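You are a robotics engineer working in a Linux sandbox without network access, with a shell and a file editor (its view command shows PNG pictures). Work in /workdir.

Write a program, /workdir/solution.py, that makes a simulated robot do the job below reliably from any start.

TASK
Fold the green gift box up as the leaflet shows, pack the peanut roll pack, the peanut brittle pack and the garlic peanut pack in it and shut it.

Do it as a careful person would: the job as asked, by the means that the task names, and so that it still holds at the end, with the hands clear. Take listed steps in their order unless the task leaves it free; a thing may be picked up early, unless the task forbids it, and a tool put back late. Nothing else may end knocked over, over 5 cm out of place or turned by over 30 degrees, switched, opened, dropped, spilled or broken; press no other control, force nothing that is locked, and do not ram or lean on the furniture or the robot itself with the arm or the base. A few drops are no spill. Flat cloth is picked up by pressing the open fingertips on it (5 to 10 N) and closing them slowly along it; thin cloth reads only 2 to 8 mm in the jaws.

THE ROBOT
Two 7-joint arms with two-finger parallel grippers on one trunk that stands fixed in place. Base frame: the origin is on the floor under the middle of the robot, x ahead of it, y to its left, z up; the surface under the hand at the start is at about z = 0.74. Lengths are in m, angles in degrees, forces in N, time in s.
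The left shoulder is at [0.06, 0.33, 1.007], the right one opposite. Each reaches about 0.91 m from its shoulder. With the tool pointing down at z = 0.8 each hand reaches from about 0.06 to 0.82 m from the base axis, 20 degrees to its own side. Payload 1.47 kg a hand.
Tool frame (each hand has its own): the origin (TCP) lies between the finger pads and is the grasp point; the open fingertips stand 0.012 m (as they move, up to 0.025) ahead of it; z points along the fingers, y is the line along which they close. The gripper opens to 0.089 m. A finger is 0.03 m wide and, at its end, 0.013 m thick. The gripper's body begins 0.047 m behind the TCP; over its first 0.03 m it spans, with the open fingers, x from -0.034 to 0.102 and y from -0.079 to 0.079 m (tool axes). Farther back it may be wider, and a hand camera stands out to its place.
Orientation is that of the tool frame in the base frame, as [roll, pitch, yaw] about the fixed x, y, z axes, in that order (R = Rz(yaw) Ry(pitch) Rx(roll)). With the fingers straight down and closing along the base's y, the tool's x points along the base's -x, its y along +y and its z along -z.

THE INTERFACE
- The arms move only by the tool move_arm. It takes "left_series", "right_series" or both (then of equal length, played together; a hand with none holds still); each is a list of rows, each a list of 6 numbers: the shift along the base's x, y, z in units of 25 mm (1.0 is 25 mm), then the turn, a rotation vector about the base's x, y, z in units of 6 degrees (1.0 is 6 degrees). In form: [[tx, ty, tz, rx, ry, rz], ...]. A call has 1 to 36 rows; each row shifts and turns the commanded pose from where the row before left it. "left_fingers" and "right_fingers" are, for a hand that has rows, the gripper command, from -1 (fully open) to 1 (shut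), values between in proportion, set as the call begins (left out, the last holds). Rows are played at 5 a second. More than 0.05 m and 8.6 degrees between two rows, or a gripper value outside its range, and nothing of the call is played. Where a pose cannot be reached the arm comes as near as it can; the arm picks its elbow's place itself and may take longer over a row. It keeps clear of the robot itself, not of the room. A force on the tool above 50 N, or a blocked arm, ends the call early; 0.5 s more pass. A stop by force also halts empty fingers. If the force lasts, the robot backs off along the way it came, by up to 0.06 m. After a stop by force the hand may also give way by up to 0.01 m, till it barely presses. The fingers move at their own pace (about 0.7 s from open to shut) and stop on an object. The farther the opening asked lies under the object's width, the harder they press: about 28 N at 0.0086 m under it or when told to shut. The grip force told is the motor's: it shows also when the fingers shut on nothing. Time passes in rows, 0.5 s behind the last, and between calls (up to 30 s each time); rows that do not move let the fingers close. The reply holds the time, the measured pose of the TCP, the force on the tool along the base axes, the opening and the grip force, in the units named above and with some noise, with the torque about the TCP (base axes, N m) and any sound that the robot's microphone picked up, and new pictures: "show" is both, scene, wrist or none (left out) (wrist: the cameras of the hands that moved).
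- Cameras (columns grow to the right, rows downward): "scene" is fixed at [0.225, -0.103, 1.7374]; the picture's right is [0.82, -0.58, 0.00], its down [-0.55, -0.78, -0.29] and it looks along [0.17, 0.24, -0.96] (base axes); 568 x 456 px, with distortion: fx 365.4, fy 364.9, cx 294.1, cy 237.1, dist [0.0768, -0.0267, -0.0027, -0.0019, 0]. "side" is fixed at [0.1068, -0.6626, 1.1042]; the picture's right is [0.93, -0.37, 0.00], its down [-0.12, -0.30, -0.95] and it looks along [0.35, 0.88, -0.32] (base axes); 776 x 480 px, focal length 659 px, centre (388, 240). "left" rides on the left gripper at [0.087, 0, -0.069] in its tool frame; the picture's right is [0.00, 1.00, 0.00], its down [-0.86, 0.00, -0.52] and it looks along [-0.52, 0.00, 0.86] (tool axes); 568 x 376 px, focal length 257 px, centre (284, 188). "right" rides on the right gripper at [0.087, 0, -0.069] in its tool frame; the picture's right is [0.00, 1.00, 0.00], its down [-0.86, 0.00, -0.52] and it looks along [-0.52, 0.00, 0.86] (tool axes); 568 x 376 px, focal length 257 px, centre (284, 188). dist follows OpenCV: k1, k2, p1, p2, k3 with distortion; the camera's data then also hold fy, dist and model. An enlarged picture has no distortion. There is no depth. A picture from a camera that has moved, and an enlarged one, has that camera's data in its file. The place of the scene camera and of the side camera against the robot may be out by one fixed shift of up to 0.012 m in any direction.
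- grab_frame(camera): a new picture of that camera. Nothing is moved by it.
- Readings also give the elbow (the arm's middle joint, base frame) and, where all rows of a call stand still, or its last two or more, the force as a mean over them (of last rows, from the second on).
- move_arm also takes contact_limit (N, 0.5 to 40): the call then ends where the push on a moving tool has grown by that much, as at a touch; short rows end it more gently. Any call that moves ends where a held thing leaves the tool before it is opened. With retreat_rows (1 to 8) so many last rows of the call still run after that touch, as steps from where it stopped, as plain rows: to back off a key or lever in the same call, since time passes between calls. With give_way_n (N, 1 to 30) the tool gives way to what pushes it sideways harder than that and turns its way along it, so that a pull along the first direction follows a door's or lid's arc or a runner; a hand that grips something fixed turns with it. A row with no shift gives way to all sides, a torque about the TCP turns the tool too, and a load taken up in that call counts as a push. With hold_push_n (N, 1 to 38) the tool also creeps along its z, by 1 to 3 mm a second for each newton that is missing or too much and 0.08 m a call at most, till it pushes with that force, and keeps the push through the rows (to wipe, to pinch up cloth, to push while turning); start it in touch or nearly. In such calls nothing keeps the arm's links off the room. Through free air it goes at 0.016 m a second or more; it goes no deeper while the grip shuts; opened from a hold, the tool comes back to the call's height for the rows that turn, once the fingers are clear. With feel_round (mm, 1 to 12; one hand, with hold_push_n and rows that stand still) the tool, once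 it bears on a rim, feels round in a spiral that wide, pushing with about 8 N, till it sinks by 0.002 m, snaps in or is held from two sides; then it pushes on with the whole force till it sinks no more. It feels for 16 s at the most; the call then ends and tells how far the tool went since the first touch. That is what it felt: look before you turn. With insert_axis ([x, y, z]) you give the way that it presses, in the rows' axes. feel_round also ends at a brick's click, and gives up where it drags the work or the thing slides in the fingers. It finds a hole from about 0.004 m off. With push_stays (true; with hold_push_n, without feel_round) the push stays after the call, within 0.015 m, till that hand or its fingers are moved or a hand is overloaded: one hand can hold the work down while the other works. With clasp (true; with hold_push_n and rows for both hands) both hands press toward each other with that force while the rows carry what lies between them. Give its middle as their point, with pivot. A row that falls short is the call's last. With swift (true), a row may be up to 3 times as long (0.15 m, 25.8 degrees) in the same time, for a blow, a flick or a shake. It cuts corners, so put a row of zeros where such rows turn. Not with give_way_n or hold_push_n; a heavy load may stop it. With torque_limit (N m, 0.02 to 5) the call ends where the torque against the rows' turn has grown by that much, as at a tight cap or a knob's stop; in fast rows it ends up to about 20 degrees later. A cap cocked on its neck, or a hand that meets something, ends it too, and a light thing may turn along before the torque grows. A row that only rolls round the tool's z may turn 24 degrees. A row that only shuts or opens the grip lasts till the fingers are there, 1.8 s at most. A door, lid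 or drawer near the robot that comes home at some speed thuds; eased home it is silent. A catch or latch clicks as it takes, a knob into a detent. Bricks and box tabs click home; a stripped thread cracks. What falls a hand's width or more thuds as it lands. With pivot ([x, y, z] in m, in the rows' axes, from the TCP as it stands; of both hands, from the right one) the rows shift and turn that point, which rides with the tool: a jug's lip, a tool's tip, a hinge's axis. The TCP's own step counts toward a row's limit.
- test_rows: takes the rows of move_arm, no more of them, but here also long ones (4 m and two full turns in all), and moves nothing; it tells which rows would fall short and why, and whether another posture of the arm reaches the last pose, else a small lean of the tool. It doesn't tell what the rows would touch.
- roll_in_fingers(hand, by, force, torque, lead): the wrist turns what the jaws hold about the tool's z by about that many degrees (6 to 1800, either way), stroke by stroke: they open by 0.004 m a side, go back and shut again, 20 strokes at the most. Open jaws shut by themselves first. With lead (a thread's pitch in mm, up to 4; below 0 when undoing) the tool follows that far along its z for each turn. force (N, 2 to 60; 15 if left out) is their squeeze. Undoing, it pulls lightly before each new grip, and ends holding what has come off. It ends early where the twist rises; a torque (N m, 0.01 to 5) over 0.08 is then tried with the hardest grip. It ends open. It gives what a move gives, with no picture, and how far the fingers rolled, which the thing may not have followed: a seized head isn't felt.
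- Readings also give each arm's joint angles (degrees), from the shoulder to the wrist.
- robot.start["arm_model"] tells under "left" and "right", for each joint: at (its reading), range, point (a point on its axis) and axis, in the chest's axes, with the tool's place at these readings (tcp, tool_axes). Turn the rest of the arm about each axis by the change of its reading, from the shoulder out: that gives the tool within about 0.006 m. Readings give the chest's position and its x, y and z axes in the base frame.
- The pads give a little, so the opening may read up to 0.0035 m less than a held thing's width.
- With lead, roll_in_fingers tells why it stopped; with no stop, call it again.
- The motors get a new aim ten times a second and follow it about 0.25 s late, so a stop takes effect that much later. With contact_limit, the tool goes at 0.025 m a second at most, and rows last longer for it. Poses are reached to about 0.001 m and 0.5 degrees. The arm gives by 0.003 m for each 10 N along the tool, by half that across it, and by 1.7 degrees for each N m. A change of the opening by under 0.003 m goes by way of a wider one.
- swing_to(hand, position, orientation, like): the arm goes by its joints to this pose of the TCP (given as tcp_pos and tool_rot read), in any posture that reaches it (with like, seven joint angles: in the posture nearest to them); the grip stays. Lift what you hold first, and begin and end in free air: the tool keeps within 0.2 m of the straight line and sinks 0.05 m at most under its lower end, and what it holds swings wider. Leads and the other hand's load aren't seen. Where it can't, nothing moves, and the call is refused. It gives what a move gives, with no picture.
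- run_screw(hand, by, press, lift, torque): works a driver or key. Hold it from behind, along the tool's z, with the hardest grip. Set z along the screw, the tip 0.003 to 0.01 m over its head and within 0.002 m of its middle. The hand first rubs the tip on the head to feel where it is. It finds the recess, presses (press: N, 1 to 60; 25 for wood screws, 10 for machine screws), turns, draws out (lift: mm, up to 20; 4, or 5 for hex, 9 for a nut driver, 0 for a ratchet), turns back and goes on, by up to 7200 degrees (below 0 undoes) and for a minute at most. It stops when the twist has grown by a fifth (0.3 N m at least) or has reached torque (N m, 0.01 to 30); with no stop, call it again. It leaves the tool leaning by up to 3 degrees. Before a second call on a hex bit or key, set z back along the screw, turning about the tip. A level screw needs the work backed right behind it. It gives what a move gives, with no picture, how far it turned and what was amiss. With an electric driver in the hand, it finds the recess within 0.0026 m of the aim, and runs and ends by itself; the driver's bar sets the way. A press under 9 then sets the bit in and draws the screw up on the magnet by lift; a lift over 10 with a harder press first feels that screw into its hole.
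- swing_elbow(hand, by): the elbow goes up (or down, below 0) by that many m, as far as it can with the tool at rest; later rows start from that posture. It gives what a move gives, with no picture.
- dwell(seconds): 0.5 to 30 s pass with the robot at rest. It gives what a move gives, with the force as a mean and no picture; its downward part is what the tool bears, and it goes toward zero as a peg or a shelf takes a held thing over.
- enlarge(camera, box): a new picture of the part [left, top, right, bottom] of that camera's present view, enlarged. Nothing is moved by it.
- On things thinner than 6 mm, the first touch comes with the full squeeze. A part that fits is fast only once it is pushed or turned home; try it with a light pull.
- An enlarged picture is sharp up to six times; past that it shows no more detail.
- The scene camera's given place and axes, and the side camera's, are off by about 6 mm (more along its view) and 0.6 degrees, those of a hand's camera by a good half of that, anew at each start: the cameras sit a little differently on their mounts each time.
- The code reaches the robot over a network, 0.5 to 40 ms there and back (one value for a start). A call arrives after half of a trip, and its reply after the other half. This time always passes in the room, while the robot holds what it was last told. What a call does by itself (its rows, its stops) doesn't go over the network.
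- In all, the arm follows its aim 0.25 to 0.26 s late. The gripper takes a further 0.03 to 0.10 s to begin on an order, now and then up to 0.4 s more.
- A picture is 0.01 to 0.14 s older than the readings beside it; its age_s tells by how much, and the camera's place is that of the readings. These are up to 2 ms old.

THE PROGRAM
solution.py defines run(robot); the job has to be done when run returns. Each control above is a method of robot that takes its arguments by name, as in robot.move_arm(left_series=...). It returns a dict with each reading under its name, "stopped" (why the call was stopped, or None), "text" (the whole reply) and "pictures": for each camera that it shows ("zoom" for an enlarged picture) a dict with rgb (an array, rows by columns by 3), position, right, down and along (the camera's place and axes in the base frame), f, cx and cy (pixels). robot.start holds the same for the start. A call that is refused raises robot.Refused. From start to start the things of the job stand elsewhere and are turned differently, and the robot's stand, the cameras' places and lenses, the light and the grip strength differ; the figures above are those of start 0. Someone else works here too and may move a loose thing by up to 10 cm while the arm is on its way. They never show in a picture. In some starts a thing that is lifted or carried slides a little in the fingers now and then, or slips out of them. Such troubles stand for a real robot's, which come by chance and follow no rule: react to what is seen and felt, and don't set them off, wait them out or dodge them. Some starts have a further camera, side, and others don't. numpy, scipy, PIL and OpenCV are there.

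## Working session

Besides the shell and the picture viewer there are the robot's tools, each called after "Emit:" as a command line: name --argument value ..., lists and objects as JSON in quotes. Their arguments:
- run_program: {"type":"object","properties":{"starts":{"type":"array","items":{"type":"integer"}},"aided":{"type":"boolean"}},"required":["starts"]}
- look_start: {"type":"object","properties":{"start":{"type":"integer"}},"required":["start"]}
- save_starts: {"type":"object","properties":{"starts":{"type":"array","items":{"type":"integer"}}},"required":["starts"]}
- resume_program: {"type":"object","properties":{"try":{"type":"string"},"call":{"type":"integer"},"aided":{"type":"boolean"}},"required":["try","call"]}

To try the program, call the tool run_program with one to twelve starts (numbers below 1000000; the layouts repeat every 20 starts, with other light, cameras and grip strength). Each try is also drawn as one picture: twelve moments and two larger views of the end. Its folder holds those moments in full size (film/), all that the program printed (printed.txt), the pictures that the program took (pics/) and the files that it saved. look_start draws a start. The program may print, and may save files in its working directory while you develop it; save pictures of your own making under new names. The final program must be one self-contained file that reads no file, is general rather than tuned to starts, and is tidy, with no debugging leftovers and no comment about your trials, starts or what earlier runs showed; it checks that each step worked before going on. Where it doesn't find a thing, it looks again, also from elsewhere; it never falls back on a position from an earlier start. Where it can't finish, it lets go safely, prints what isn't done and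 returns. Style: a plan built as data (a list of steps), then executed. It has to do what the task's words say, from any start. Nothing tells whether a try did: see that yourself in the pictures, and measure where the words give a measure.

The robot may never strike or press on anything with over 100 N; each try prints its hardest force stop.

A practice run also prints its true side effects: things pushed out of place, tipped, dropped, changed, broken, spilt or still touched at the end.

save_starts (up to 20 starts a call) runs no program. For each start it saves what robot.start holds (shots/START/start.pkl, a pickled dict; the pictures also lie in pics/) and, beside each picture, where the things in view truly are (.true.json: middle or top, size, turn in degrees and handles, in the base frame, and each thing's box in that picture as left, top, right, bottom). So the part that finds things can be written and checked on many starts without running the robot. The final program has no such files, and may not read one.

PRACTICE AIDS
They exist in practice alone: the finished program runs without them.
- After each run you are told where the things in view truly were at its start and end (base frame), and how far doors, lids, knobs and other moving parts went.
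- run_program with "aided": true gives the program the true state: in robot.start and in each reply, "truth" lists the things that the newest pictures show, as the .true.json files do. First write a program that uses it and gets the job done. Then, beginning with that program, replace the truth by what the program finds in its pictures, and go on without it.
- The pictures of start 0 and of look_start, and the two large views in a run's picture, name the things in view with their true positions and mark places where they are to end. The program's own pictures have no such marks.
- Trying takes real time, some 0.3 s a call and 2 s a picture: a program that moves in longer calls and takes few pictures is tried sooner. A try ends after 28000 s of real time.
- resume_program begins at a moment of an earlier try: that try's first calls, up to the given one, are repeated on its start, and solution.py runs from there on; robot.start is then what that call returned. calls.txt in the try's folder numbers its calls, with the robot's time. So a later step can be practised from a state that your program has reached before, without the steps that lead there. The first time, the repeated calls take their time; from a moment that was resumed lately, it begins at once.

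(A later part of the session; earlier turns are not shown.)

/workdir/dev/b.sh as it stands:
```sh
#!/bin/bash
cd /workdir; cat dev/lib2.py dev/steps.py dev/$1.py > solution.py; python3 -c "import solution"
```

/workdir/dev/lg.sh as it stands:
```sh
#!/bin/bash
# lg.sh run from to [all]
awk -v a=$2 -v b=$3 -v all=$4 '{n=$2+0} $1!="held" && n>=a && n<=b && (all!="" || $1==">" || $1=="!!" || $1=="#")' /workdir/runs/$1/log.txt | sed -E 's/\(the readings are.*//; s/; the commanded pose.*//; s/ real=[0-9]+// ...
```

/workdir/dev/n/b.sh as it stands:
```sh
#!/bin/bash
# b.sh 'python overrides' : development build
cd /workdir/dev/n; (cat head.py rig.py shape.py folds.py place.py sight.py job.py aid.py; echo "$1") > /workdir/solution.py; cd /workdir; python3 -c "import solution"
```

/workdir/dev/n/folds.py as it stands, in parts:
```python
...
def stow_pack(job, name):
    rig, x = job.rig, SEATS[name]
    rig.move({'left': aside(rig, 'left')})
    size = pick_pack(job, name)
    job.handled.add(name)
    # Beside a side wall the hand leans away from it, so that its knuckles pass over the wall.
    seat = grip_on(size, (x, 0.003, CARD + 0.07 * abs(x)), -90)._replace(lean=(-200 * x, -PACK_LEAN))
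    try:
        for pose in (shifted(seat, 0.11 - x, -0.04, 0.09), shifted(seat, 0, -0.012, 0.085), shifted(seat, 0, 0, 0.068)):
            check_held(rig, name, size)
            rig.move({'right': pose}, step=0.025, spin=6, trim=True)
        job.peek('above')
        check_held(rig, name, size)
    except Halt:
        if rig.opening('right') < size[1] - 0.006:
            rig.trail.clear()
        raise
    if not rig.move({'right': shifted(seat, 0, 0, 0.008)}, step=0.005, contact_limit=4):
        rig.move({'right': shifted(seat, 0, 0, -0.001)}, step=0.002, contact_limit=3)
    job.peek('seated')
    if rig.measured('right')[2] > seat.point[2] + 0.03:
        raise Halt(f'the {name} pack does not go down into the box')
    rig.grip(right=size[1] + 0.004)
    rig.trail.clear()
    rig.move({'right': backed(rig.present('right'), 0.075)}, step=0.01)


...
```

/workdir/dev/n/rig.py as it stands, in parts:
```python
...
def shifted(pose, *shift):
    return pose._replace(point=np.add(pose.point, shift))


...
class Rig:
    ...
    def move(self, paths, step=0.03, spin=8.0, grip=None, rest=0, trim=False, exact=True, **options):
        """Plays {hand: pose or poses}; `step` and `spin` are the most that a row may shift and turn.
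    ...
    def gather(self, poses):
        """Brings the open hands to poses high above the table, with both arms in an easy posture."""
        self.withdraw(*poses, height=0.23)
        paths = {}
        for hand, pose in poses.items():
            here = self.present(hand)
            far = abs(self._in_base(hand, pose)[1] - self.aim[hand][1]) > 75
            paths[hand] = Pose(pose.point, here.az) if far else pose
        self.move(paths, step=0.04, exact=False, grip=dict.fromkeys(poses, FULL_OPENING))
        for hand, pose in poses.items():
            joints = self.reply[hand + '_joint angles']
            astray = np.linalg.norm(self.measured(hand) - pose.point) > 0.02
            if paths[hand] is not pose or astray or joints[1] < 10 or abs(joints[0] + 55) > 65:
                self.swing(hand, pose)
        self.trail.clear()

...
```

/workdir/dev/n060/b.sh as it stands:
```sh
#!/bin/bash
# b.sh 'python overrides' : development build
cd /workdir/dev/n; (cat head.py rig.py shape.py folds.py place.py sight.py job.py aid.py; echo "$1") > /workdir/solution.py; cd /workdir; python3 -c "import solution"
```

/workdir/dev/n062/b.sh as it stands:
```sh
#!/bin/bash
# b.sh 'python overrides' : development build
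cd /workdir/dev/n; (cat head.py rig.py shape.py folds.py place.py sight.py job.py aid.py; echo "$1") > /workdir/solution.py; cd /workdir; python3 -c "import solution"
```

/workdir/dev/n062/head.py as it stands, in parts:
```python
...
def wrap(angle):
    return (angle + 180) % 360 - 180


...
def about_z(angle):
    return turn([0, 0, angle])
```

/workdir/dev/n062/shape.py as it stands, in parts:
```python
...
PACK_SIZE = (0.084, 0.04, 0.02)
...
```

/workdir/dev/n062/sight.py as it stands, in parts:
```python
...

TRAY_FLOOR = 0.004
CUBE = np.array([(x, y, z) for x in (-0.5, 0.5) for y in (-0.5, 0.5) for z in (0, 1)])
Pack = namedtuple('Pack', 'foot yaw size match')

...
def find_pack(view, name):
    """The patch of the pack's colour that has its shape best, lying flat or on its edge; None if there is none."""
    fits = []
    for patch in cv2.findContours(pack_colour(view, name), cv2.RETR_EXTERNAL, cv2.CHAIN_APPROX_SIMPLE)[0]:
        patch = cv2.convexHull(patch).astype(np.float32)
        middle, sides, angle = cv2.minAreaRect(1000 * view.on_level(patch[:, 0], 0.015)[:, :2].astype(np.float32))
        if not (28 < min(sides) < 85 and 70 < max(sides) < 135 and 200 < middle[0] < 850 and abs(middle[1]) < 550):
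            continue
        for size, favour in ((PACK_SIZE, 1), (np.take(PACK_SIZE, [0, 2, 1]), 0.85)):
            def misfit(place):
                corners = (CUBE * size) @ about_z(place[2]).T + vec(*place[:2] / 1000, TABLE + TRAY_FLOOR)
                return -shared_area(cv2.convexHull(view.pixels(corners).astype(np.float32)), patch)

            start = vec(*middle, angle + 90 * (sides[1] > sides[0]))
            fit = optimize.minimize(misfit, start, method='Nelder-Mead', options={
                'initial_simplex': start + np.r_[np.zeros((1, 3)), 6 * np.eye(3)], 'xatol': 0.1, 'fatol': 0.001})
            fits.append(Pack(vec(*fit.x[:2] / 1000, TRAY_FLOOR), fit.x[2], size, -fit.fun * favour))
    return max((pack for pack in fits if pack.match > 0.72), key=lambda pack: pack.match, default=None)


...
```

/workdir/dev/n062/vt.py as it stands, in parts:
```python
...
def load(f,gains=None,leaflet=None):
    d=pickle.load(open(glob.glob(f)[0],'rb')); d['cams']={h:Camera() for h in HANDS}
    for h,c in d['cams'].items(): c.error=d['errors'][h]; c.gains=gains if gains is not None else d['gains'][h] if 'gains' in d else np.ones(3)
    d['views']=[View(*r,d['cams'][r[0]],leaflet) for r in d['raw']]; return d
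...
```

View /workdir/v/m.png

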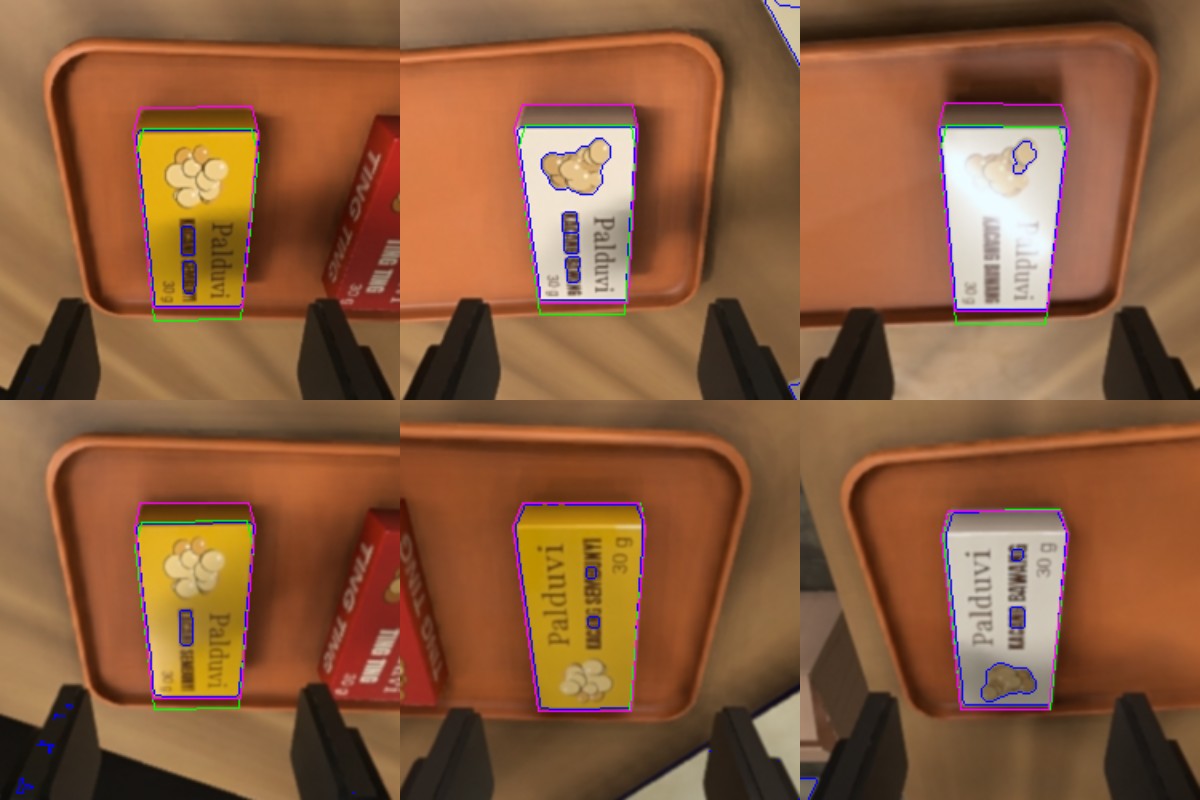

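```bash
cd /workdir/dev/n; cat > /tmp/e5.py <<'EOF'
import sys; sys.path.insert(0,'/workdir/dev/n'); from ed import *
sub('sight.py',
("""        for size, favour in ((PACK_SIZE, 1), (np.take(PACK_SIZE, [0, 2, 1]), 0.85)):
            def misfit(place):
                corners = (CUBE * size) @""","""        # The sides of a pack may be too dark to show its colour.
        for size, part, favour in ((PACK_SIZE, CUBE, 1), (PACK_SIZE, CUBE[1::2], 1), (ON_EDGE, CUBE, 0.85)):
            def misfit(place):
                corners = (part * size) @"""),
("TRAY_FLOOR = 0.004\n","TRAY_FLOOR = 0.004\nON_EDGE = (PACK_SIZE[0], PACK_SIZE[2], PACK_SIZE[1])\n"))
sub('rig.py',("astray or joints[1] < 10 or","astray or min(joints[1], joints[5]) < 10 or"))
sub('folds.py',
("""    if not rig.move({'right': shifted(seat, 0, 0, 0.008)}, step=0.005, contact_limit=4):
        rig.move({'right': shifted(seat, 0, 0, -0.001)}, step=0.002, contact_limit=3)
""","""    # The pack goes against the back wall, to leave a gap for the tuck flap.
    if not rig.move({'right': [shifted(seat, 0, 0, 0.008), shifted(seat, 0, 0.009, 0.005)]}, step=0.005, contact_limit=4):
        rig.move({'right': shifted(seat, 0, 0.008, -0.001)}, step=0.002, contact_limit=3)
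"""))
EOF
python3 /tmp/e5.py; cat > /tmp/t.py <<'EOF'
exec(open('/workdir/dev/n/vt.py').read())
E=[]
for f in sorted(glob.glob('/workdir/runs/06[02]_start*/k*pack_*.pk2')):
    d=load(f); v=d['views'][0]; name=f.split('pack_')[1][:-4]; p=find_pack(v,name); t=[t for kk,t in d['truth'].items() if name in kk and kk.endswith('pack')]
    if not t or v.position[2]>1.0: continue
    if p is None: print(f,'none'); continue
    e=about_z(-t[0]['yaw'])[:2,:2]@(p.foot[:2]-t[0]['centre'][:2])*1000; E.append([*e,wrap(2*(p.yaw-t[0]['yaw']))/2,p.match])
    if np.abs(e).max()>3.5: print(f[-40:],e,p.match)
E=np.array(E); print(len(E),E.std(0),np.abs(E).max(0),E[:,3].min())
EOF
python3 /tmp/t.py; ./b.sh "PEEK=('halt','lid'); FIRST='shut the lid'; STATE='/workdir/runs/062_start53/j467.pk'; LAST='fold'"
```

```text
r/runs/060_start20/k430_pack_brittle.pk2 [-4.92 -0.5 ] 0.9632832929749303
r/runs/062_start47/k371_pack_brittle.pk2 [-4.28 -0.13] 0.9630152177417695
79 [1.23 0.45 0.45 0.01] [4.92 1.2  1.16 0.99] 0.9435322092612723
```

Emit:
resume_program --try "062_start53" --call 467 --aided true

```text
start 53: the program ran to its end; ended at 1248 s after 147 calls; force stops 1, the hardest at 51 N; side effects: none; picture: runs/065_start53/film.png
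truly, at the start (base frame, m): green gift box middle [0.382, -0.005, 0.741], turned -121.0 degrees; peanut roll pack middle [0.512, -0.275, 0.755], turned 113.0 degrees; green gift box inside top [0.385, -0.007, 0.742], turned -121.0 degrees; peanut brittle pack middle [0.435, -0.304, 0.755], turned 110.0 degrees; garlic peanut pack middle [0.358, -0.333, 0.755], turned 107.0 degrees; green gift box left back ear middle [0.51, 0.051, 0.741], turned to -0.0 degrees (shut 90.0, open 0.0); green gift box left outer wall middle [0.445, 0.099, 0.741], turned to 0.0 degrees (shut 90.0, open 0.0); green gift box left wall top middle [0.461, 0.126, 0.741], turned to 0.0 degrees (shut 90.0, open 0.0); green gift box back wall middle [0.452, -0.048, 0.741], turned to 0.0 degrees (shut 90.0, open 0.0); green gift box left inner wall middle [0.477, 0.151, 0.741], turned to 0.0 degrees (shut 90.0, open 0.0); green gift box left front ear middle [0.373, 0.135, 0.741], turned to 0.0 degrees (shut 90.0, open 0.0); green gift box left lid wing middle [0.577, 0.0, 0.741], turned to -0.0 degrees (shut 90.0, open 0.0); green gift box front wall middle [0.312, 0.038, 0.741], turned to 0.0 degrees (shut 90.0, open 0.0); green gift box lid middle [0.521, -0.09, 0.741], turned to -0.1 degrees (shut 90.0, open 0.0); green gift box right back ear middle [0.391, -0.144, 0.741], turned to -0.0 degrees (shut 90.0, open 0.0); green gift box right outer wall middle [0.318, -0.109, 0.741], turned to -0.0 degrees (shut 90.0, open 0.0)
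truly, at the end (base frame, m): green gift box middle [0.49, 0.031, 0.741], turned -84.0 degrees; peanut roll pack middle [0.474, 0.089, 0.752], turned -172.0 degrees; green gift box inside top [0.494, 0.031, 0.742], turned -84.0 degrees; peanut brittle pack middle [0.483, -0.003, 0.752], turned 6.0 degrees; garlic peanut pack middle [0.479, 0.037, 0.752], turned 6.0 degrees; green gift box tuck flap middle [0.603, 0.042, 0.905], turned to 62.3 degrees (shut 90.0, open 0.0); green gift box left lid wing middle [0.559, 0.123, 0.853], turned to 91.1 degrees (shut 90.0, open 0.0); green gift box lid middle [0.584, 0.04, 0.84], turned to -25.5 degrees (shut 90.0, open 0.0); green gift box left inner wall middle [0.479, 0.14, 0.795], turned to 74.1 degrees (shut 90.0, open 0.0); green gift box left wall top middle [0.476, 0.165, 0.782], turned to 40.8 degrees (shut 90.0, open 0.0); green gift box right lid wing middle [0.576, -0.046, 0.853], turned to 90.2 degrees (shut 90.0, open 0.0); green gift box left back ear middle [0.516, 0.129, 0.772], turned to 78.8 degrees (shut 90.0, open 0.0); green gift box right wall top middle [0.5, -0.062, 0.8], turned to 53.8 degrees (shut 90.0, open 0.0); green gift box front wall middle [0.432, 0.025, 0.769], turned to 79.8 degrees (shut 90.0, open 0.0); green gift box right front ear middle [0.464, -0.064, 0.772], turned to 89.1 degrees (shut 90.0, open 0.0); green gift box left outer wall middle [0.478, 0.144, 0.76], turned to 42.8 degrees (shut 90.0, open 0.0)
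truly, parts that move: green gift box left back ear turns from 90 (shut) to 0 (open) degrees: -0 at the start, -10.7 to 156.5 on the way, 78.8 at the end; green gift box left outer wall turns from 90 (shut) to 0 (open) degrees: 0 at the start, -0.1 to 92.9 on the way, 42.8 at the end; green gift box left wall top turns from 90 (shut) to 0 (open) degrees: 0 at the start, -2.9 to 74.3 on the way, 40.8 at the end; green gift box back wall turns from 90 (shut) to 0 (open) degrees: 0 at the start, -0.2 to 148.9 on the way, 79.8 at the end; green gift box left inner wall turns from 90 (shut) to 0 (open) degrees: 0 at the start, 0 to 139.8 on the way, 74.1 at the end; green gift box left front ear turns from 90 (shut) to 0 (open) degrees: 0 at the start, -10.5 to 150.5 on the way, 77.6 at the end; green gift box left lid wing turns from 90 (shut) to 0 (open) degrees: -0 at the start, -0.4 to 155.2 on the way, 91.1 at the end; green gift box front wall turns from 90 (shut) to 0 (open) degrees: 0 at the start, 0 to 149.5 on the way, 79.8 at the end
Trying to shut the lid: a wing or the flap does not go into the box.
Trying to shut the lid: the lid meets no stop.
Trying to shut the lid: the lid meets no stop.
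Stopped: I could not shut the lid. Not done: shut the lid.
END 147 t=1248 real=503
```

```bash
cd /workdir/dev/n; ./b.sh "PEEK=('halt','lid'); FIRST='shut the lid'; STATE='/workdir/runs/062_start45/j454.pk'
def carry_out(job,step):
    job.stepname='x'; job.look()
    if job.locked('left') and job.locked('right'): shut_lid(job); job.look()
    raise SystemExit"
```

```text
(no output)
```

Emit:
resume_program --try "062_start45" --call 454 --aided true

```text
start 45: the program ran to its end; ended at 1013 s after 15 calls; force stops 2, the hardest at 54 N; side effects: none; picture: runs/066_start45/film.png
truly, at the start (base frame, m): green gift box middle [0.468, 0.118, 0.741], turned -73.0 degrees; peanut roll pack middle [0.458, -0.369, 0.754], turned -22.0 degrees; green gift box inside top [0.472, 0.119, 0.742], turned -73.0 degrees; peanut brittle pack middle [0.491, -0.294, 0.754], turned -25.0 degrees; garlic peanut pack middle [0.524, -0.219, 0.754], turned -28.0 degrees; snack tray middle [0.491, -0.294, 0.746], turned -24.0 degrees; green gift box front wall middle [0.39, 0.095, 0.741], turned to 0.0 degrees (shut 90.0, open 0.0); green gift box left outer wall middle [0.433, 0.235, 0.741], turned to -0.0 degrees (shut 90.0, open 0.0); green gift box back wall middle [0.547, 0.142, 0.741], turned to -0.0 degrees (shut 90.0, open 0.0); green gift box left front ear middle [0.358, 0.205, 0.741], turned to -0.0 degrees (shut 90.0, open 0.0); green gift box left wall top middle [0.424, 0.265, 0.741], turned to 0.0 degrees (shut 90.0, open 0.0); green gift box left back ear middle [0.512, 0.251, 0.741], turned to 0.0 degrees (shut 90.0, open 0.0); large pastry sheet middle [0.794, -0.27, 0.756]; green gift box right outer wall middle [0.503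, 0.001, 0.741], turned to -0.0 degrees (shut 90.0, open 0.0); green gift box right front ear middle [0.423, -0.014, 0.741], turned to -0.0 degrees (shut 90.0, open 0.0); green gift box left inner wall middle [0.416, 0.294, 0.741], turned to 0.0 degrees (shut 90.0, open 0.0)
truly, at the end (base frame, m): green gift box middle [0.592, 0.29, 0.741], turned -101.0 degrees; peanut roll pack middle [0.468, 0.107, 0.752], turned -172.0 degrees; green gift box inside top [0.596, 0.29, 0.742], turned -101.0 degrees; peanut brittle pack middle [0.484, -0.007, 0.75], turned 5.0 degrees; garlic peanut pack middle [0.478, 0.05, 0.75], turned 5.0 degrees; green gift box tuck flap middle [0.714, 0.266, 0.914], turned to 5.6 degrees (shut 90.0, open 0.0); green gift box front wall middle [0.532, 0.302, 0.768], turned to 74.3 degrees (shut 90.0, open 0.0); green gift box left inner wall middle [0.621, 0.432, 0.812], turned to 28.6 degrees (shut 90.0, open 0.0); green gift box left front ear middle [0.573, 0.393, 0.773], turned to 74.5 degrees (shut 90.0, open 0.0); green gift box lid middle [0.686, 0.271, 0.842], turned to -0.8 degrees (shut 90.0, open 0.0); green gift box right front ear middle [0.536, 0.206, 0.773], turned to 83.2 degrees (shut 90.0, open 0.0); green gift box left lid wing middle [0.708, 0.375, 0.843], turned to -1.3 degrees (shut 90.0, open 0.0); green gift box left wall top middle [0.619, 0.423, 0.783], turned to 0.8 degrees (shut 90.0, open 0.0); green gift box right lid wing middle [0.666, 0.167, 0.843], turned to 0.1 degrees (shut 90.0, open 0.0); green gift box left outer wall middle [0.614, 0.402, 0.761], turned to 45.0 degrees (shut 90.0, open 0.0); green gift box left back ear middle [0.653, 0.376, 0.775], turned to 78.8 degrees (shut 90.0, open 0.0)
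truly, parts that move: green gift box front wall turns from 90 (shut) to 0 (open) degrees: 0 at the start, 0 to 148.4 on the way, 74.3 at the end; green gift box left outer wall turns from 90 (shut) to 0 (open) degrees: -0 at the start, -0.1 to 93 on the way, 45 at the end; green gift box back wall turns from 90 (shut) to 0 (open) degrees: -0 at the start, -0 to 148.8 on the way, 67.6 at the end; green gift box left front ear turns from 90 (shut) to 0 (open) degrees: -0 at the start, -8.9 to 147.6 on the way, 74.5 at the end; green gift box left wall top turns from 90 (shut) to 0 (open) degrees: 0 at the start, -2.9 to 12.5 on the way, 0.8 at the end; green gift box left back ear turns from 90 (shut) to 0 (open) degrees: 0 at the start, -11.1 to 155.3 on the way, 78.8 at the end; green gift box right outer wall turns from 90 (shut) to 0 (open) degrees: -0 at the start, -5.1 to 103.9 on the way, 0.2 at the end; green gift box right front ear turns from 90 (shut) to 0 (open) degrees: -0 at the start, -8.9 to 163.5 on the way, 83.2 at the end
Stopped: the box does not stand on the table in any shape that I know. Not done: shut the lid.
END 15 t=1013 real=59
```

```bash
cd /workdir; dev/lg.sh 066_start45 0 999 all; ls runs/066_start45/*.jpg
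```

```text
 > 5 look q0.03 [545 112 -94] moved [-53.9 77.8] -9 F88 B85 L-19 T70 LW95 RW90 | E[181.2 -34.6] 7 F=74 B=68 L=-1 T=6 LW=-1 RBE=73 RO=0 RT=-2 RI=5 RW=0 
 > 9 again q0.30 [588 264 -103] moved [-201.4 134.8] -18 F77 B81 L-18 T50 LW24 RW90 | E[26.4 2.1] -2 L=-1 T=6 LFE=74 LO=45 LT=1 LI=29 LW=-1 RBE=73 RW=0 
 > 14 again q0.29 [590 273 -103] moved [-210.6 137.6] -18 F75 B80 L-9 RW95 | E[16.8 1.8] -2 L=-1 T=6 LFE=74 LBE=79 LO=45 LT=1 LI=29 LW=-1 RW=0 ls: cannot access 'runs/066_start45/*.jpg': No such file or directory
```

```bash
cd /workdir/dev/n; wc -l *.py; cat b.sh; cat head.py rig.py
```

```text
    93 aid.py
    25 bench.py
    18 costs.py
     9 ed.py
   584 folds.py
    48 head.py
   236 job.py
   138 main0.py
    19 mkdata.py
    31 model.py
   166 place.py
    28 plantest.py
    15 rectify.py
   279 rig.py
    80 shape.py
   315 sight.py
    25 tfit.py
    23 vt.py
  2132 total
#!/bin/bash
# b.sh 'python overrides' : development build
cd /workdir/dev/n; (cat head.py rig.py shape.py folds.py place.py sight.py job.py aid.py; echo "$1") > /workdir/solution.py; cd /workdir; python3 -c "import solution"
"""Folds the gift box as its leaflet shows, packs the three snack packs and shuts the lid.

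Lengths are in m and angles in degrees. The box frame has its origin on the table under the middle of the
box's floor, x toward the box's right side and y toward its lid.
"""
import re
from collections import Counter, namedtuple
from functools import partial

import cv2
import numpy as np
from scipy import ndimage, optimize
from scipy.spatial.transform import Rotation

TABLE = 0.74
HANDS = ('left', 'right')
SIGN = {'left': -1, 'right': 1}
OTHER = {'left': 'right', 'right': 'left'}


class Halt(Exception):
    """A move or a step did not go as it should."""


def vec(*values):
    return np.array(values, float)


def sin(angle):
    return np.sin(np.radians(angle))


def cos(angle):
    return np.cos(np.radians(angle))


def wrap(angle):
    return (angle + 180) % 360 - 180


def turn(vector):
    return Rotation.from_rotvec(vector, degrees=True).as_matrix()


def about_z(angle):
    return turn([0, 0, angle])


# ---------------------------------------------------------------- hands

# point: where `tip` (a point in the tool frame) goes; az: the side that the camera is on;
# lean: which way the wrist leans, and how far
TIP = (0, 0, 0.0244)
Pose = namedtuple('Pose', 'point az lean tip', defaults=((0, 0), TIP))
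WORLD = (0.0, 0.0, 0.0)
FULL_OPENING = 0.0889
MIDDLE_AZ = {'left': -35.0, 'right': -325.0}
SHOULDER = {hand: vec(0.06, -0.33 * s, 1.007 - TABLE) for hand, s in SIGN.items()}
EASY_POSTURE = [-55, 35, 70, 115, -35, 65]
HIGH = 0.28
SHORT = 'a pose is out of reach'
IN_THE_WAY = 'a finger does not get down to the bare table'
TIP_CORNERS = np.array([(x, y, z) for x in (-0.015, 0.015)
                        for y, z in ((-0.0075, 0), (0.0075, 0), (-0.013, -0.0044), (0.013, -0.0044))])


def reach_of_tips(opening):
    """How far the fingertips stand ahead of the TCP."""
    return float(np.interp(opening, [0, 0.011, 0.022, 0.04, 0.055, 0.07, 0.08, 0.089],
                           [0.0244, 0.0249, 0.0248, 0.0238, 0.022, 0.0187, 0.0158, 0.0122]))


def between_tips(opening):
    return 0, 0, reach_of_tips(opening)


def attitude(az, lean):
    return turn([-lean[1], lean[0], 0]) @ about_z(az) @ np.diag([1.0, -1, -1])


def az_and_lean(axes):
    up = -axes[:, 2]
    across = np.hypot(up[0], up[1])
    lean = up[:2] / max(across, 1e-9) * np.degrees(np.arctan2(across, up[2]))
    side = turn([lean[1], -lean[0], 0]) @ axes[:, 0]
    return np.degrees(np.arctan2(side[1], side[0])), lean


def wrist_roll(hand, az, ahead, left):
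    """About what the last joint reads when the hand is that far ahead and to the left of its shoulder."""
    roll = az - np.degrees(np.arctan2(left, ahead))
    return roll if hand == 'left' else -360 - roll


def sided(hand, point, az=-90, lean=(0, 0), tip=TIP):
    """A pose given for the right hand, mirrored if the hand is the left one."""
    s = SIGN[hand]
    return Pose((s * point[0], point[1], point[2]), az if s > 0 else 180 - az, (s * lean[0], lean[1]),
                (tip[0], s * tip[1], tip[2]))


def touching(point, normal, az, lean):
    """The shut fingertips against a card whose middle plane goes through the point."""
    normal = np.asarray(normal, float)
    ahead = np.max(TIP_CORNERS @ attitude(az, lean).T @ -normal)
    return Pose(np.asarray(point) + normal * (ahead + 0.00075), az, lean)


def shifted(pose, *shift):
    return pose._replace(point=np.add(pose.point, shift))


def backed(pose, distance):
    return shifted(pose, *attitude(pose.az, pose.lean)[:, 2] * -distance)


def at_height(pose, height):
    return pose._replace(point=(pose.point[0], pose.point[1], height))


class Rig:
    """Moves the hands through poses given in `frame` (x, y, yaw) and keeps the last readings."""

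    def __init__(self, robot):
        self.robot, self.reply = robot, robot.start
        self.frame = WORLD
        self.clicks, self.trail = 0, []
        self.openings = dict.fromkeys(HANDS, FULL_OPENING)
        self.aim = {hand: (None, MIDDLE_AZ[hand], None) for hand in HANDS}
        for hand in HANDS:
            self.take_measured(hand)

    def call(self, control, **arguments):
        try:
            self.reply = getattr(self.robot, control)(**arguments)
        except self.robot.Refused as refusal:
            raise Halt(f'{control} was refused: {refusal}') from refusal
        self.clicks += sum(line.count('click') for line in self.reply['text'].split('\n') if 'heard' in line)
        return self.reply

    def picture(self, hand):
        return self.robot.grab_frame(camera=hand)['pictures'][hand]

    def tool(self, hand):
        return (np.array(self.reply[hand + '_tcp_pos']),
                Rotation.from_euler('xyz', self.reply[hand + '_tool_rot'], degrees=True).as_matrix())

    def take_measured(self, hand):
        """Makes the measured pose the one that the next move starts from."""
        position, axes = self.tool(hand)
        az, lean = az_and_lean(axes)
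        near = self.aim[hand][1]
        self.aim[hand] = (position, near + wrap(az - near), lean)

    def force(self, hand):
        return about_z(-self.frame[2]) @ np.array(self.reply[hand + '_ft_force'])

    def opening(self, hand):
        return self.reply[hand + '_gripper_width']

    def measured(self, hand, tip=TIP):
        position, axes = self.tool(hand)
        return about_z(-self.frame[2]) @ (position + axes @ np.array(tip) - vec(*self.frame[:2], TABLE))

    def present(self, hand):
        """The pose that the hand was last sent to."""
        position, az, lean = self.aim[hand]
        return self.local(Pose(position + attitude(az, lean) @ np.array(TIP) - vec(0, 0, TABLE), az, lean))

    def local(self, pose):
        """A pose whose x and y are those of the base, in the present frame."""
        back = about_z(-self.frame[2])
        return Pose(back @ (pose.point - vec(*self.frame[:2], 0)), pose.az - self.frame[2],
                    back[:2, :2] @ np.asarray(pose.lean, float), pose.tip)

    def _in_base(self, hand, pose):
        axes = about_z(self.frame[2])
        az = MIDDLE_AZ[hand] + wrap(pose.az + self.frame[2] - MIDDLE_AZ[hand])
        return (vec(*self.frame[:2], TABLE) + axes @ np.asarray(pose.point, float), az,
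                axes[:2, :2] @ np.asarray(pose.lean, float), np.asarray(pose.tip, float))

    def _track(self, paths, step, spin):
        """The aims row by row; both hands reach their n-th pose together."""
        track, legs = {hand: [self.aim[hand]] for hand in paths}, []
        for leg in range(max(map(len, paths.values()))):
            ends, count = {}, 1
            for hand, path in paths.items():
                position, az, lean = track[hand][-1]
                goal, goal_az, goal_lean, tip = self._in_base(hand, path[min(leg, len(path) - 1)])
                start = position + attitude(az, lean) @ tip
                ends[hand] = (start, az, lean, goal, goal_az, goal_lean, tip)
                count = max(count, np.linalg.norm(goal - start) / step,
                            np.linalg.norm(goal - attitude(goal_az, goal_lean) @ tip - position) / 0.04,
                            (abs(goal_az - az) + np.linalg.norm(goal_lean - lean)) / spin)
            count = int(np.ceil(count - 1e-6))
            legs += [leg] * count
            for hand, (start, az, lean, goal, goal_az, goal_lean, tip) in ends.items():
                for k in np.arange(1, count + 1) / count:
                    now_az, now_lean = az + k * (goal_az - az), lean + k * (goal_lean - lean)
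                    track[hand].append((start + k * (goal - start) - attitude(now_az, now_lean) @ tip,
                                        now_az, now_lean))
        return track, legs

    @staticmethod
    def _row(before, after):
        swing = Rotation.from_matrix(attitude(*after[1:]) @ attitude(*before[1:]).T).as_rotvec(degrees=True)
        return [float(value) for value in np.r_[(after[0] - before[0]) / 0.025, swing / 6]]

    def _play(self, track, grip, **options):
        """One call along the aims; returns how many rows were done and, if not all, why."""
        count = len(next(iter(track.values()))) - 1
        series = {hand + '_series': [self._row(aims[i], aims[i + 1]) for i in range(count)]
                  for hand, aims in track.items()}
        fingers = {hand + '_fingers': float(np.clip(1 - 2 * opening / FULL_OPENING, -1, 1))
                   for hand, opening in grip.items()}
        reply = self.call('move_arm', **series, **fingers, **options)
        self.openings.update(grip)
        trouble = reply['stopped'] or (SHORT if 'out of reach' in reply['text'] else None)
        rows = [int(row) for row in re.findall(r'(?:in|can:) row (\d+)', reply['text'])]
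        done = min(rows + [count]) - 1 if trouble else count
        for hand, aims in track.items():
            self.aim[hand] = aims[done]
            if trouble:
                self.take_measured(hand)
        return done, trouble

    def move(self, paths, step=0.03, spin=8.0, grip=None, rest=0, trim=False, exact=True, **options):
        """Plays {hand: pose or poses}; `step` and `spin` are the most that a row may shift and turn.

        `rest` still rows at the end give a mean force, and `trim` takes out the arm's error in free air.
        Returns whether a contact limit ended the move.
        """
        paths = {hand: [path] if isinstance(path, Pose) else list(path) for hand, path in paths.items()}
        track, legs = self._track(paths, step, spin)
        for _ in range(max(rest, 2 * trim)):
            legs.append(legs[-1])
            for aims in track.values():
                aims.append(aims[-1])
        for first in range(0, len(legs), 36):
            part, before = {hand: aims[first:first + 37] for hand, aims in track.items()}, dict(self.openings)
            done, trouble = self._play(part, grip or {}, **options)
            self.trail.append(({hand: aims[:done + 1] for hand, aims in part.items()}, before))
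            if not trouble:
                continue
            if 'left the tool' in trouble:
                remaining = {hand: path[min(legs[first + done], len(path) - 1):] for hand, path in paths.items()}
                return self.move(remaining, step, spin, None, rest, trim, exact, **options)
            if trouble != SHORT and 'contact_limit' in options:
                return True
            if trouble != SHORT or exact:
                raise Halt(trouble)
            return False
        if trim:
            for hand in paths:
                self.take_measured(hand)
        return False

    def retrace(self):
        """Backs out of a step the way the hands came, opening them wherever they had closed."""
        while self.trail:
            track, openings = self.trail.pop()
            grip = {hand: openings[hand] for hand in track if openings[hand] > self.openings[hand]}
            _, trouble = self._play({hand: ([self.aim[hand]] + aims[::-1])[:37] for hand, aims in track.items()}, grip)
            if trouble and 'left the tool' not in trouble:
                self.trail.clear()

    def grip(self, **openings):
        self.move({hand: self.present(hand) for hand in openings}, grip=openings)

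    def hover(self, poses, grip, height=0.17, over=0.012):
        """Brings the hands over their poses from above and stops `over` short of them."""
        for hand, pose in poses.items():
            here = self.present(hand)
            if here.point[2] > HIGH - 0.02 and abs(self._in_base(hand, pose)[1] - self.aim[hand][1]) > 75:
                self.swing(hand, Pose(here.point, pose.az))
        self.move({hand: at_height(pose, max(height, pose.point[2] + over)) for hand, pose in poses.items()},
                  step=0.04, grip=grip, exact=False)
        self.move({hand: shifted(pose, 0, 0, over) for hand, pose in poses.items()}, trim=True)

    def ease_wrist(self, hand):
        """Lowers the elbow if the wrist is nearly straight, where the arm is too stiff to bear on the table."""
        if abs(self.reply[hand + '_joint angles'][5]) < 45:
            pose = self.present(hand)
            self.call('swing_elbow', hand=hand, by=-0.08)
            self.take_measured(hand)
            self.move({hand: pose}, trim=True)

    def swing(self, hand, pose):
        """Goes to a pose high above the table by the joints, in a posture with the elbow up and outward."""
        point, az, lean, tip = self._in_base(hand, pose)
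        axes = attitude(az, lean)
        roll = wrist_roll(hand, az, *(point - SHOULDER[hand])[:2])
        self.call('swing_to', hand=hand, position=(point - axes @ tip).tolist(),
                  like=EASY_POSTURE + [float(np.clip(roll + 28, -170, 170))],
                  orientation=Rotation.from_matrix(axes).as_euler('xyz', degrees=True).tolist())
        self.aim[hand] = (point, az, lean)
        self.take_measured(hand)
        self.trail.clear()

    def gather(self, poses):
        """Brings the open hands to poses high above the table, with both arms in an easy posture."""
        self.withdraw(*poses, height=0.23)
        paths = {}
        for hand, pose in poses.items():
            here = self.present(hand)
            far = abs(self._in_base(hand, pose)[1] - self.aim[hand][1]) > 75
            paths[hand] = Pose(pose.point, here.az) if far else pose
        self.move(paths, step=0.04, exact=False, grip=dict.fromkeys(poses, FULL_OPENING))
        for hand, pose in poses.items():
            joints = self.reply[hand + '_joint angles']
            astray = np.linalg.norm(self.measured(hand) - pose.point) > 0.02
            if paths[hand] is not pose or astray or min(joints[1], joints[5]) < 10 or abs(joints[0] + 55) > 65:
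                self.swing(hand, pose)
        self.trail.clear()

    def withdraw(self, *hands, height=0.17):
        """Draws the fingers straight back and lifts the hands."""
        paths = {}
        for hand in hands:
            pose = self.present(hand)
            if pose.point[2] < height - 0.005:
                back = backed(pose, 0.03)
                paths[hand] = [back, at_height(back, max(height, back.point[2]))]
        if paths:
            self.move(paths, step=0.02, exact=False)
```

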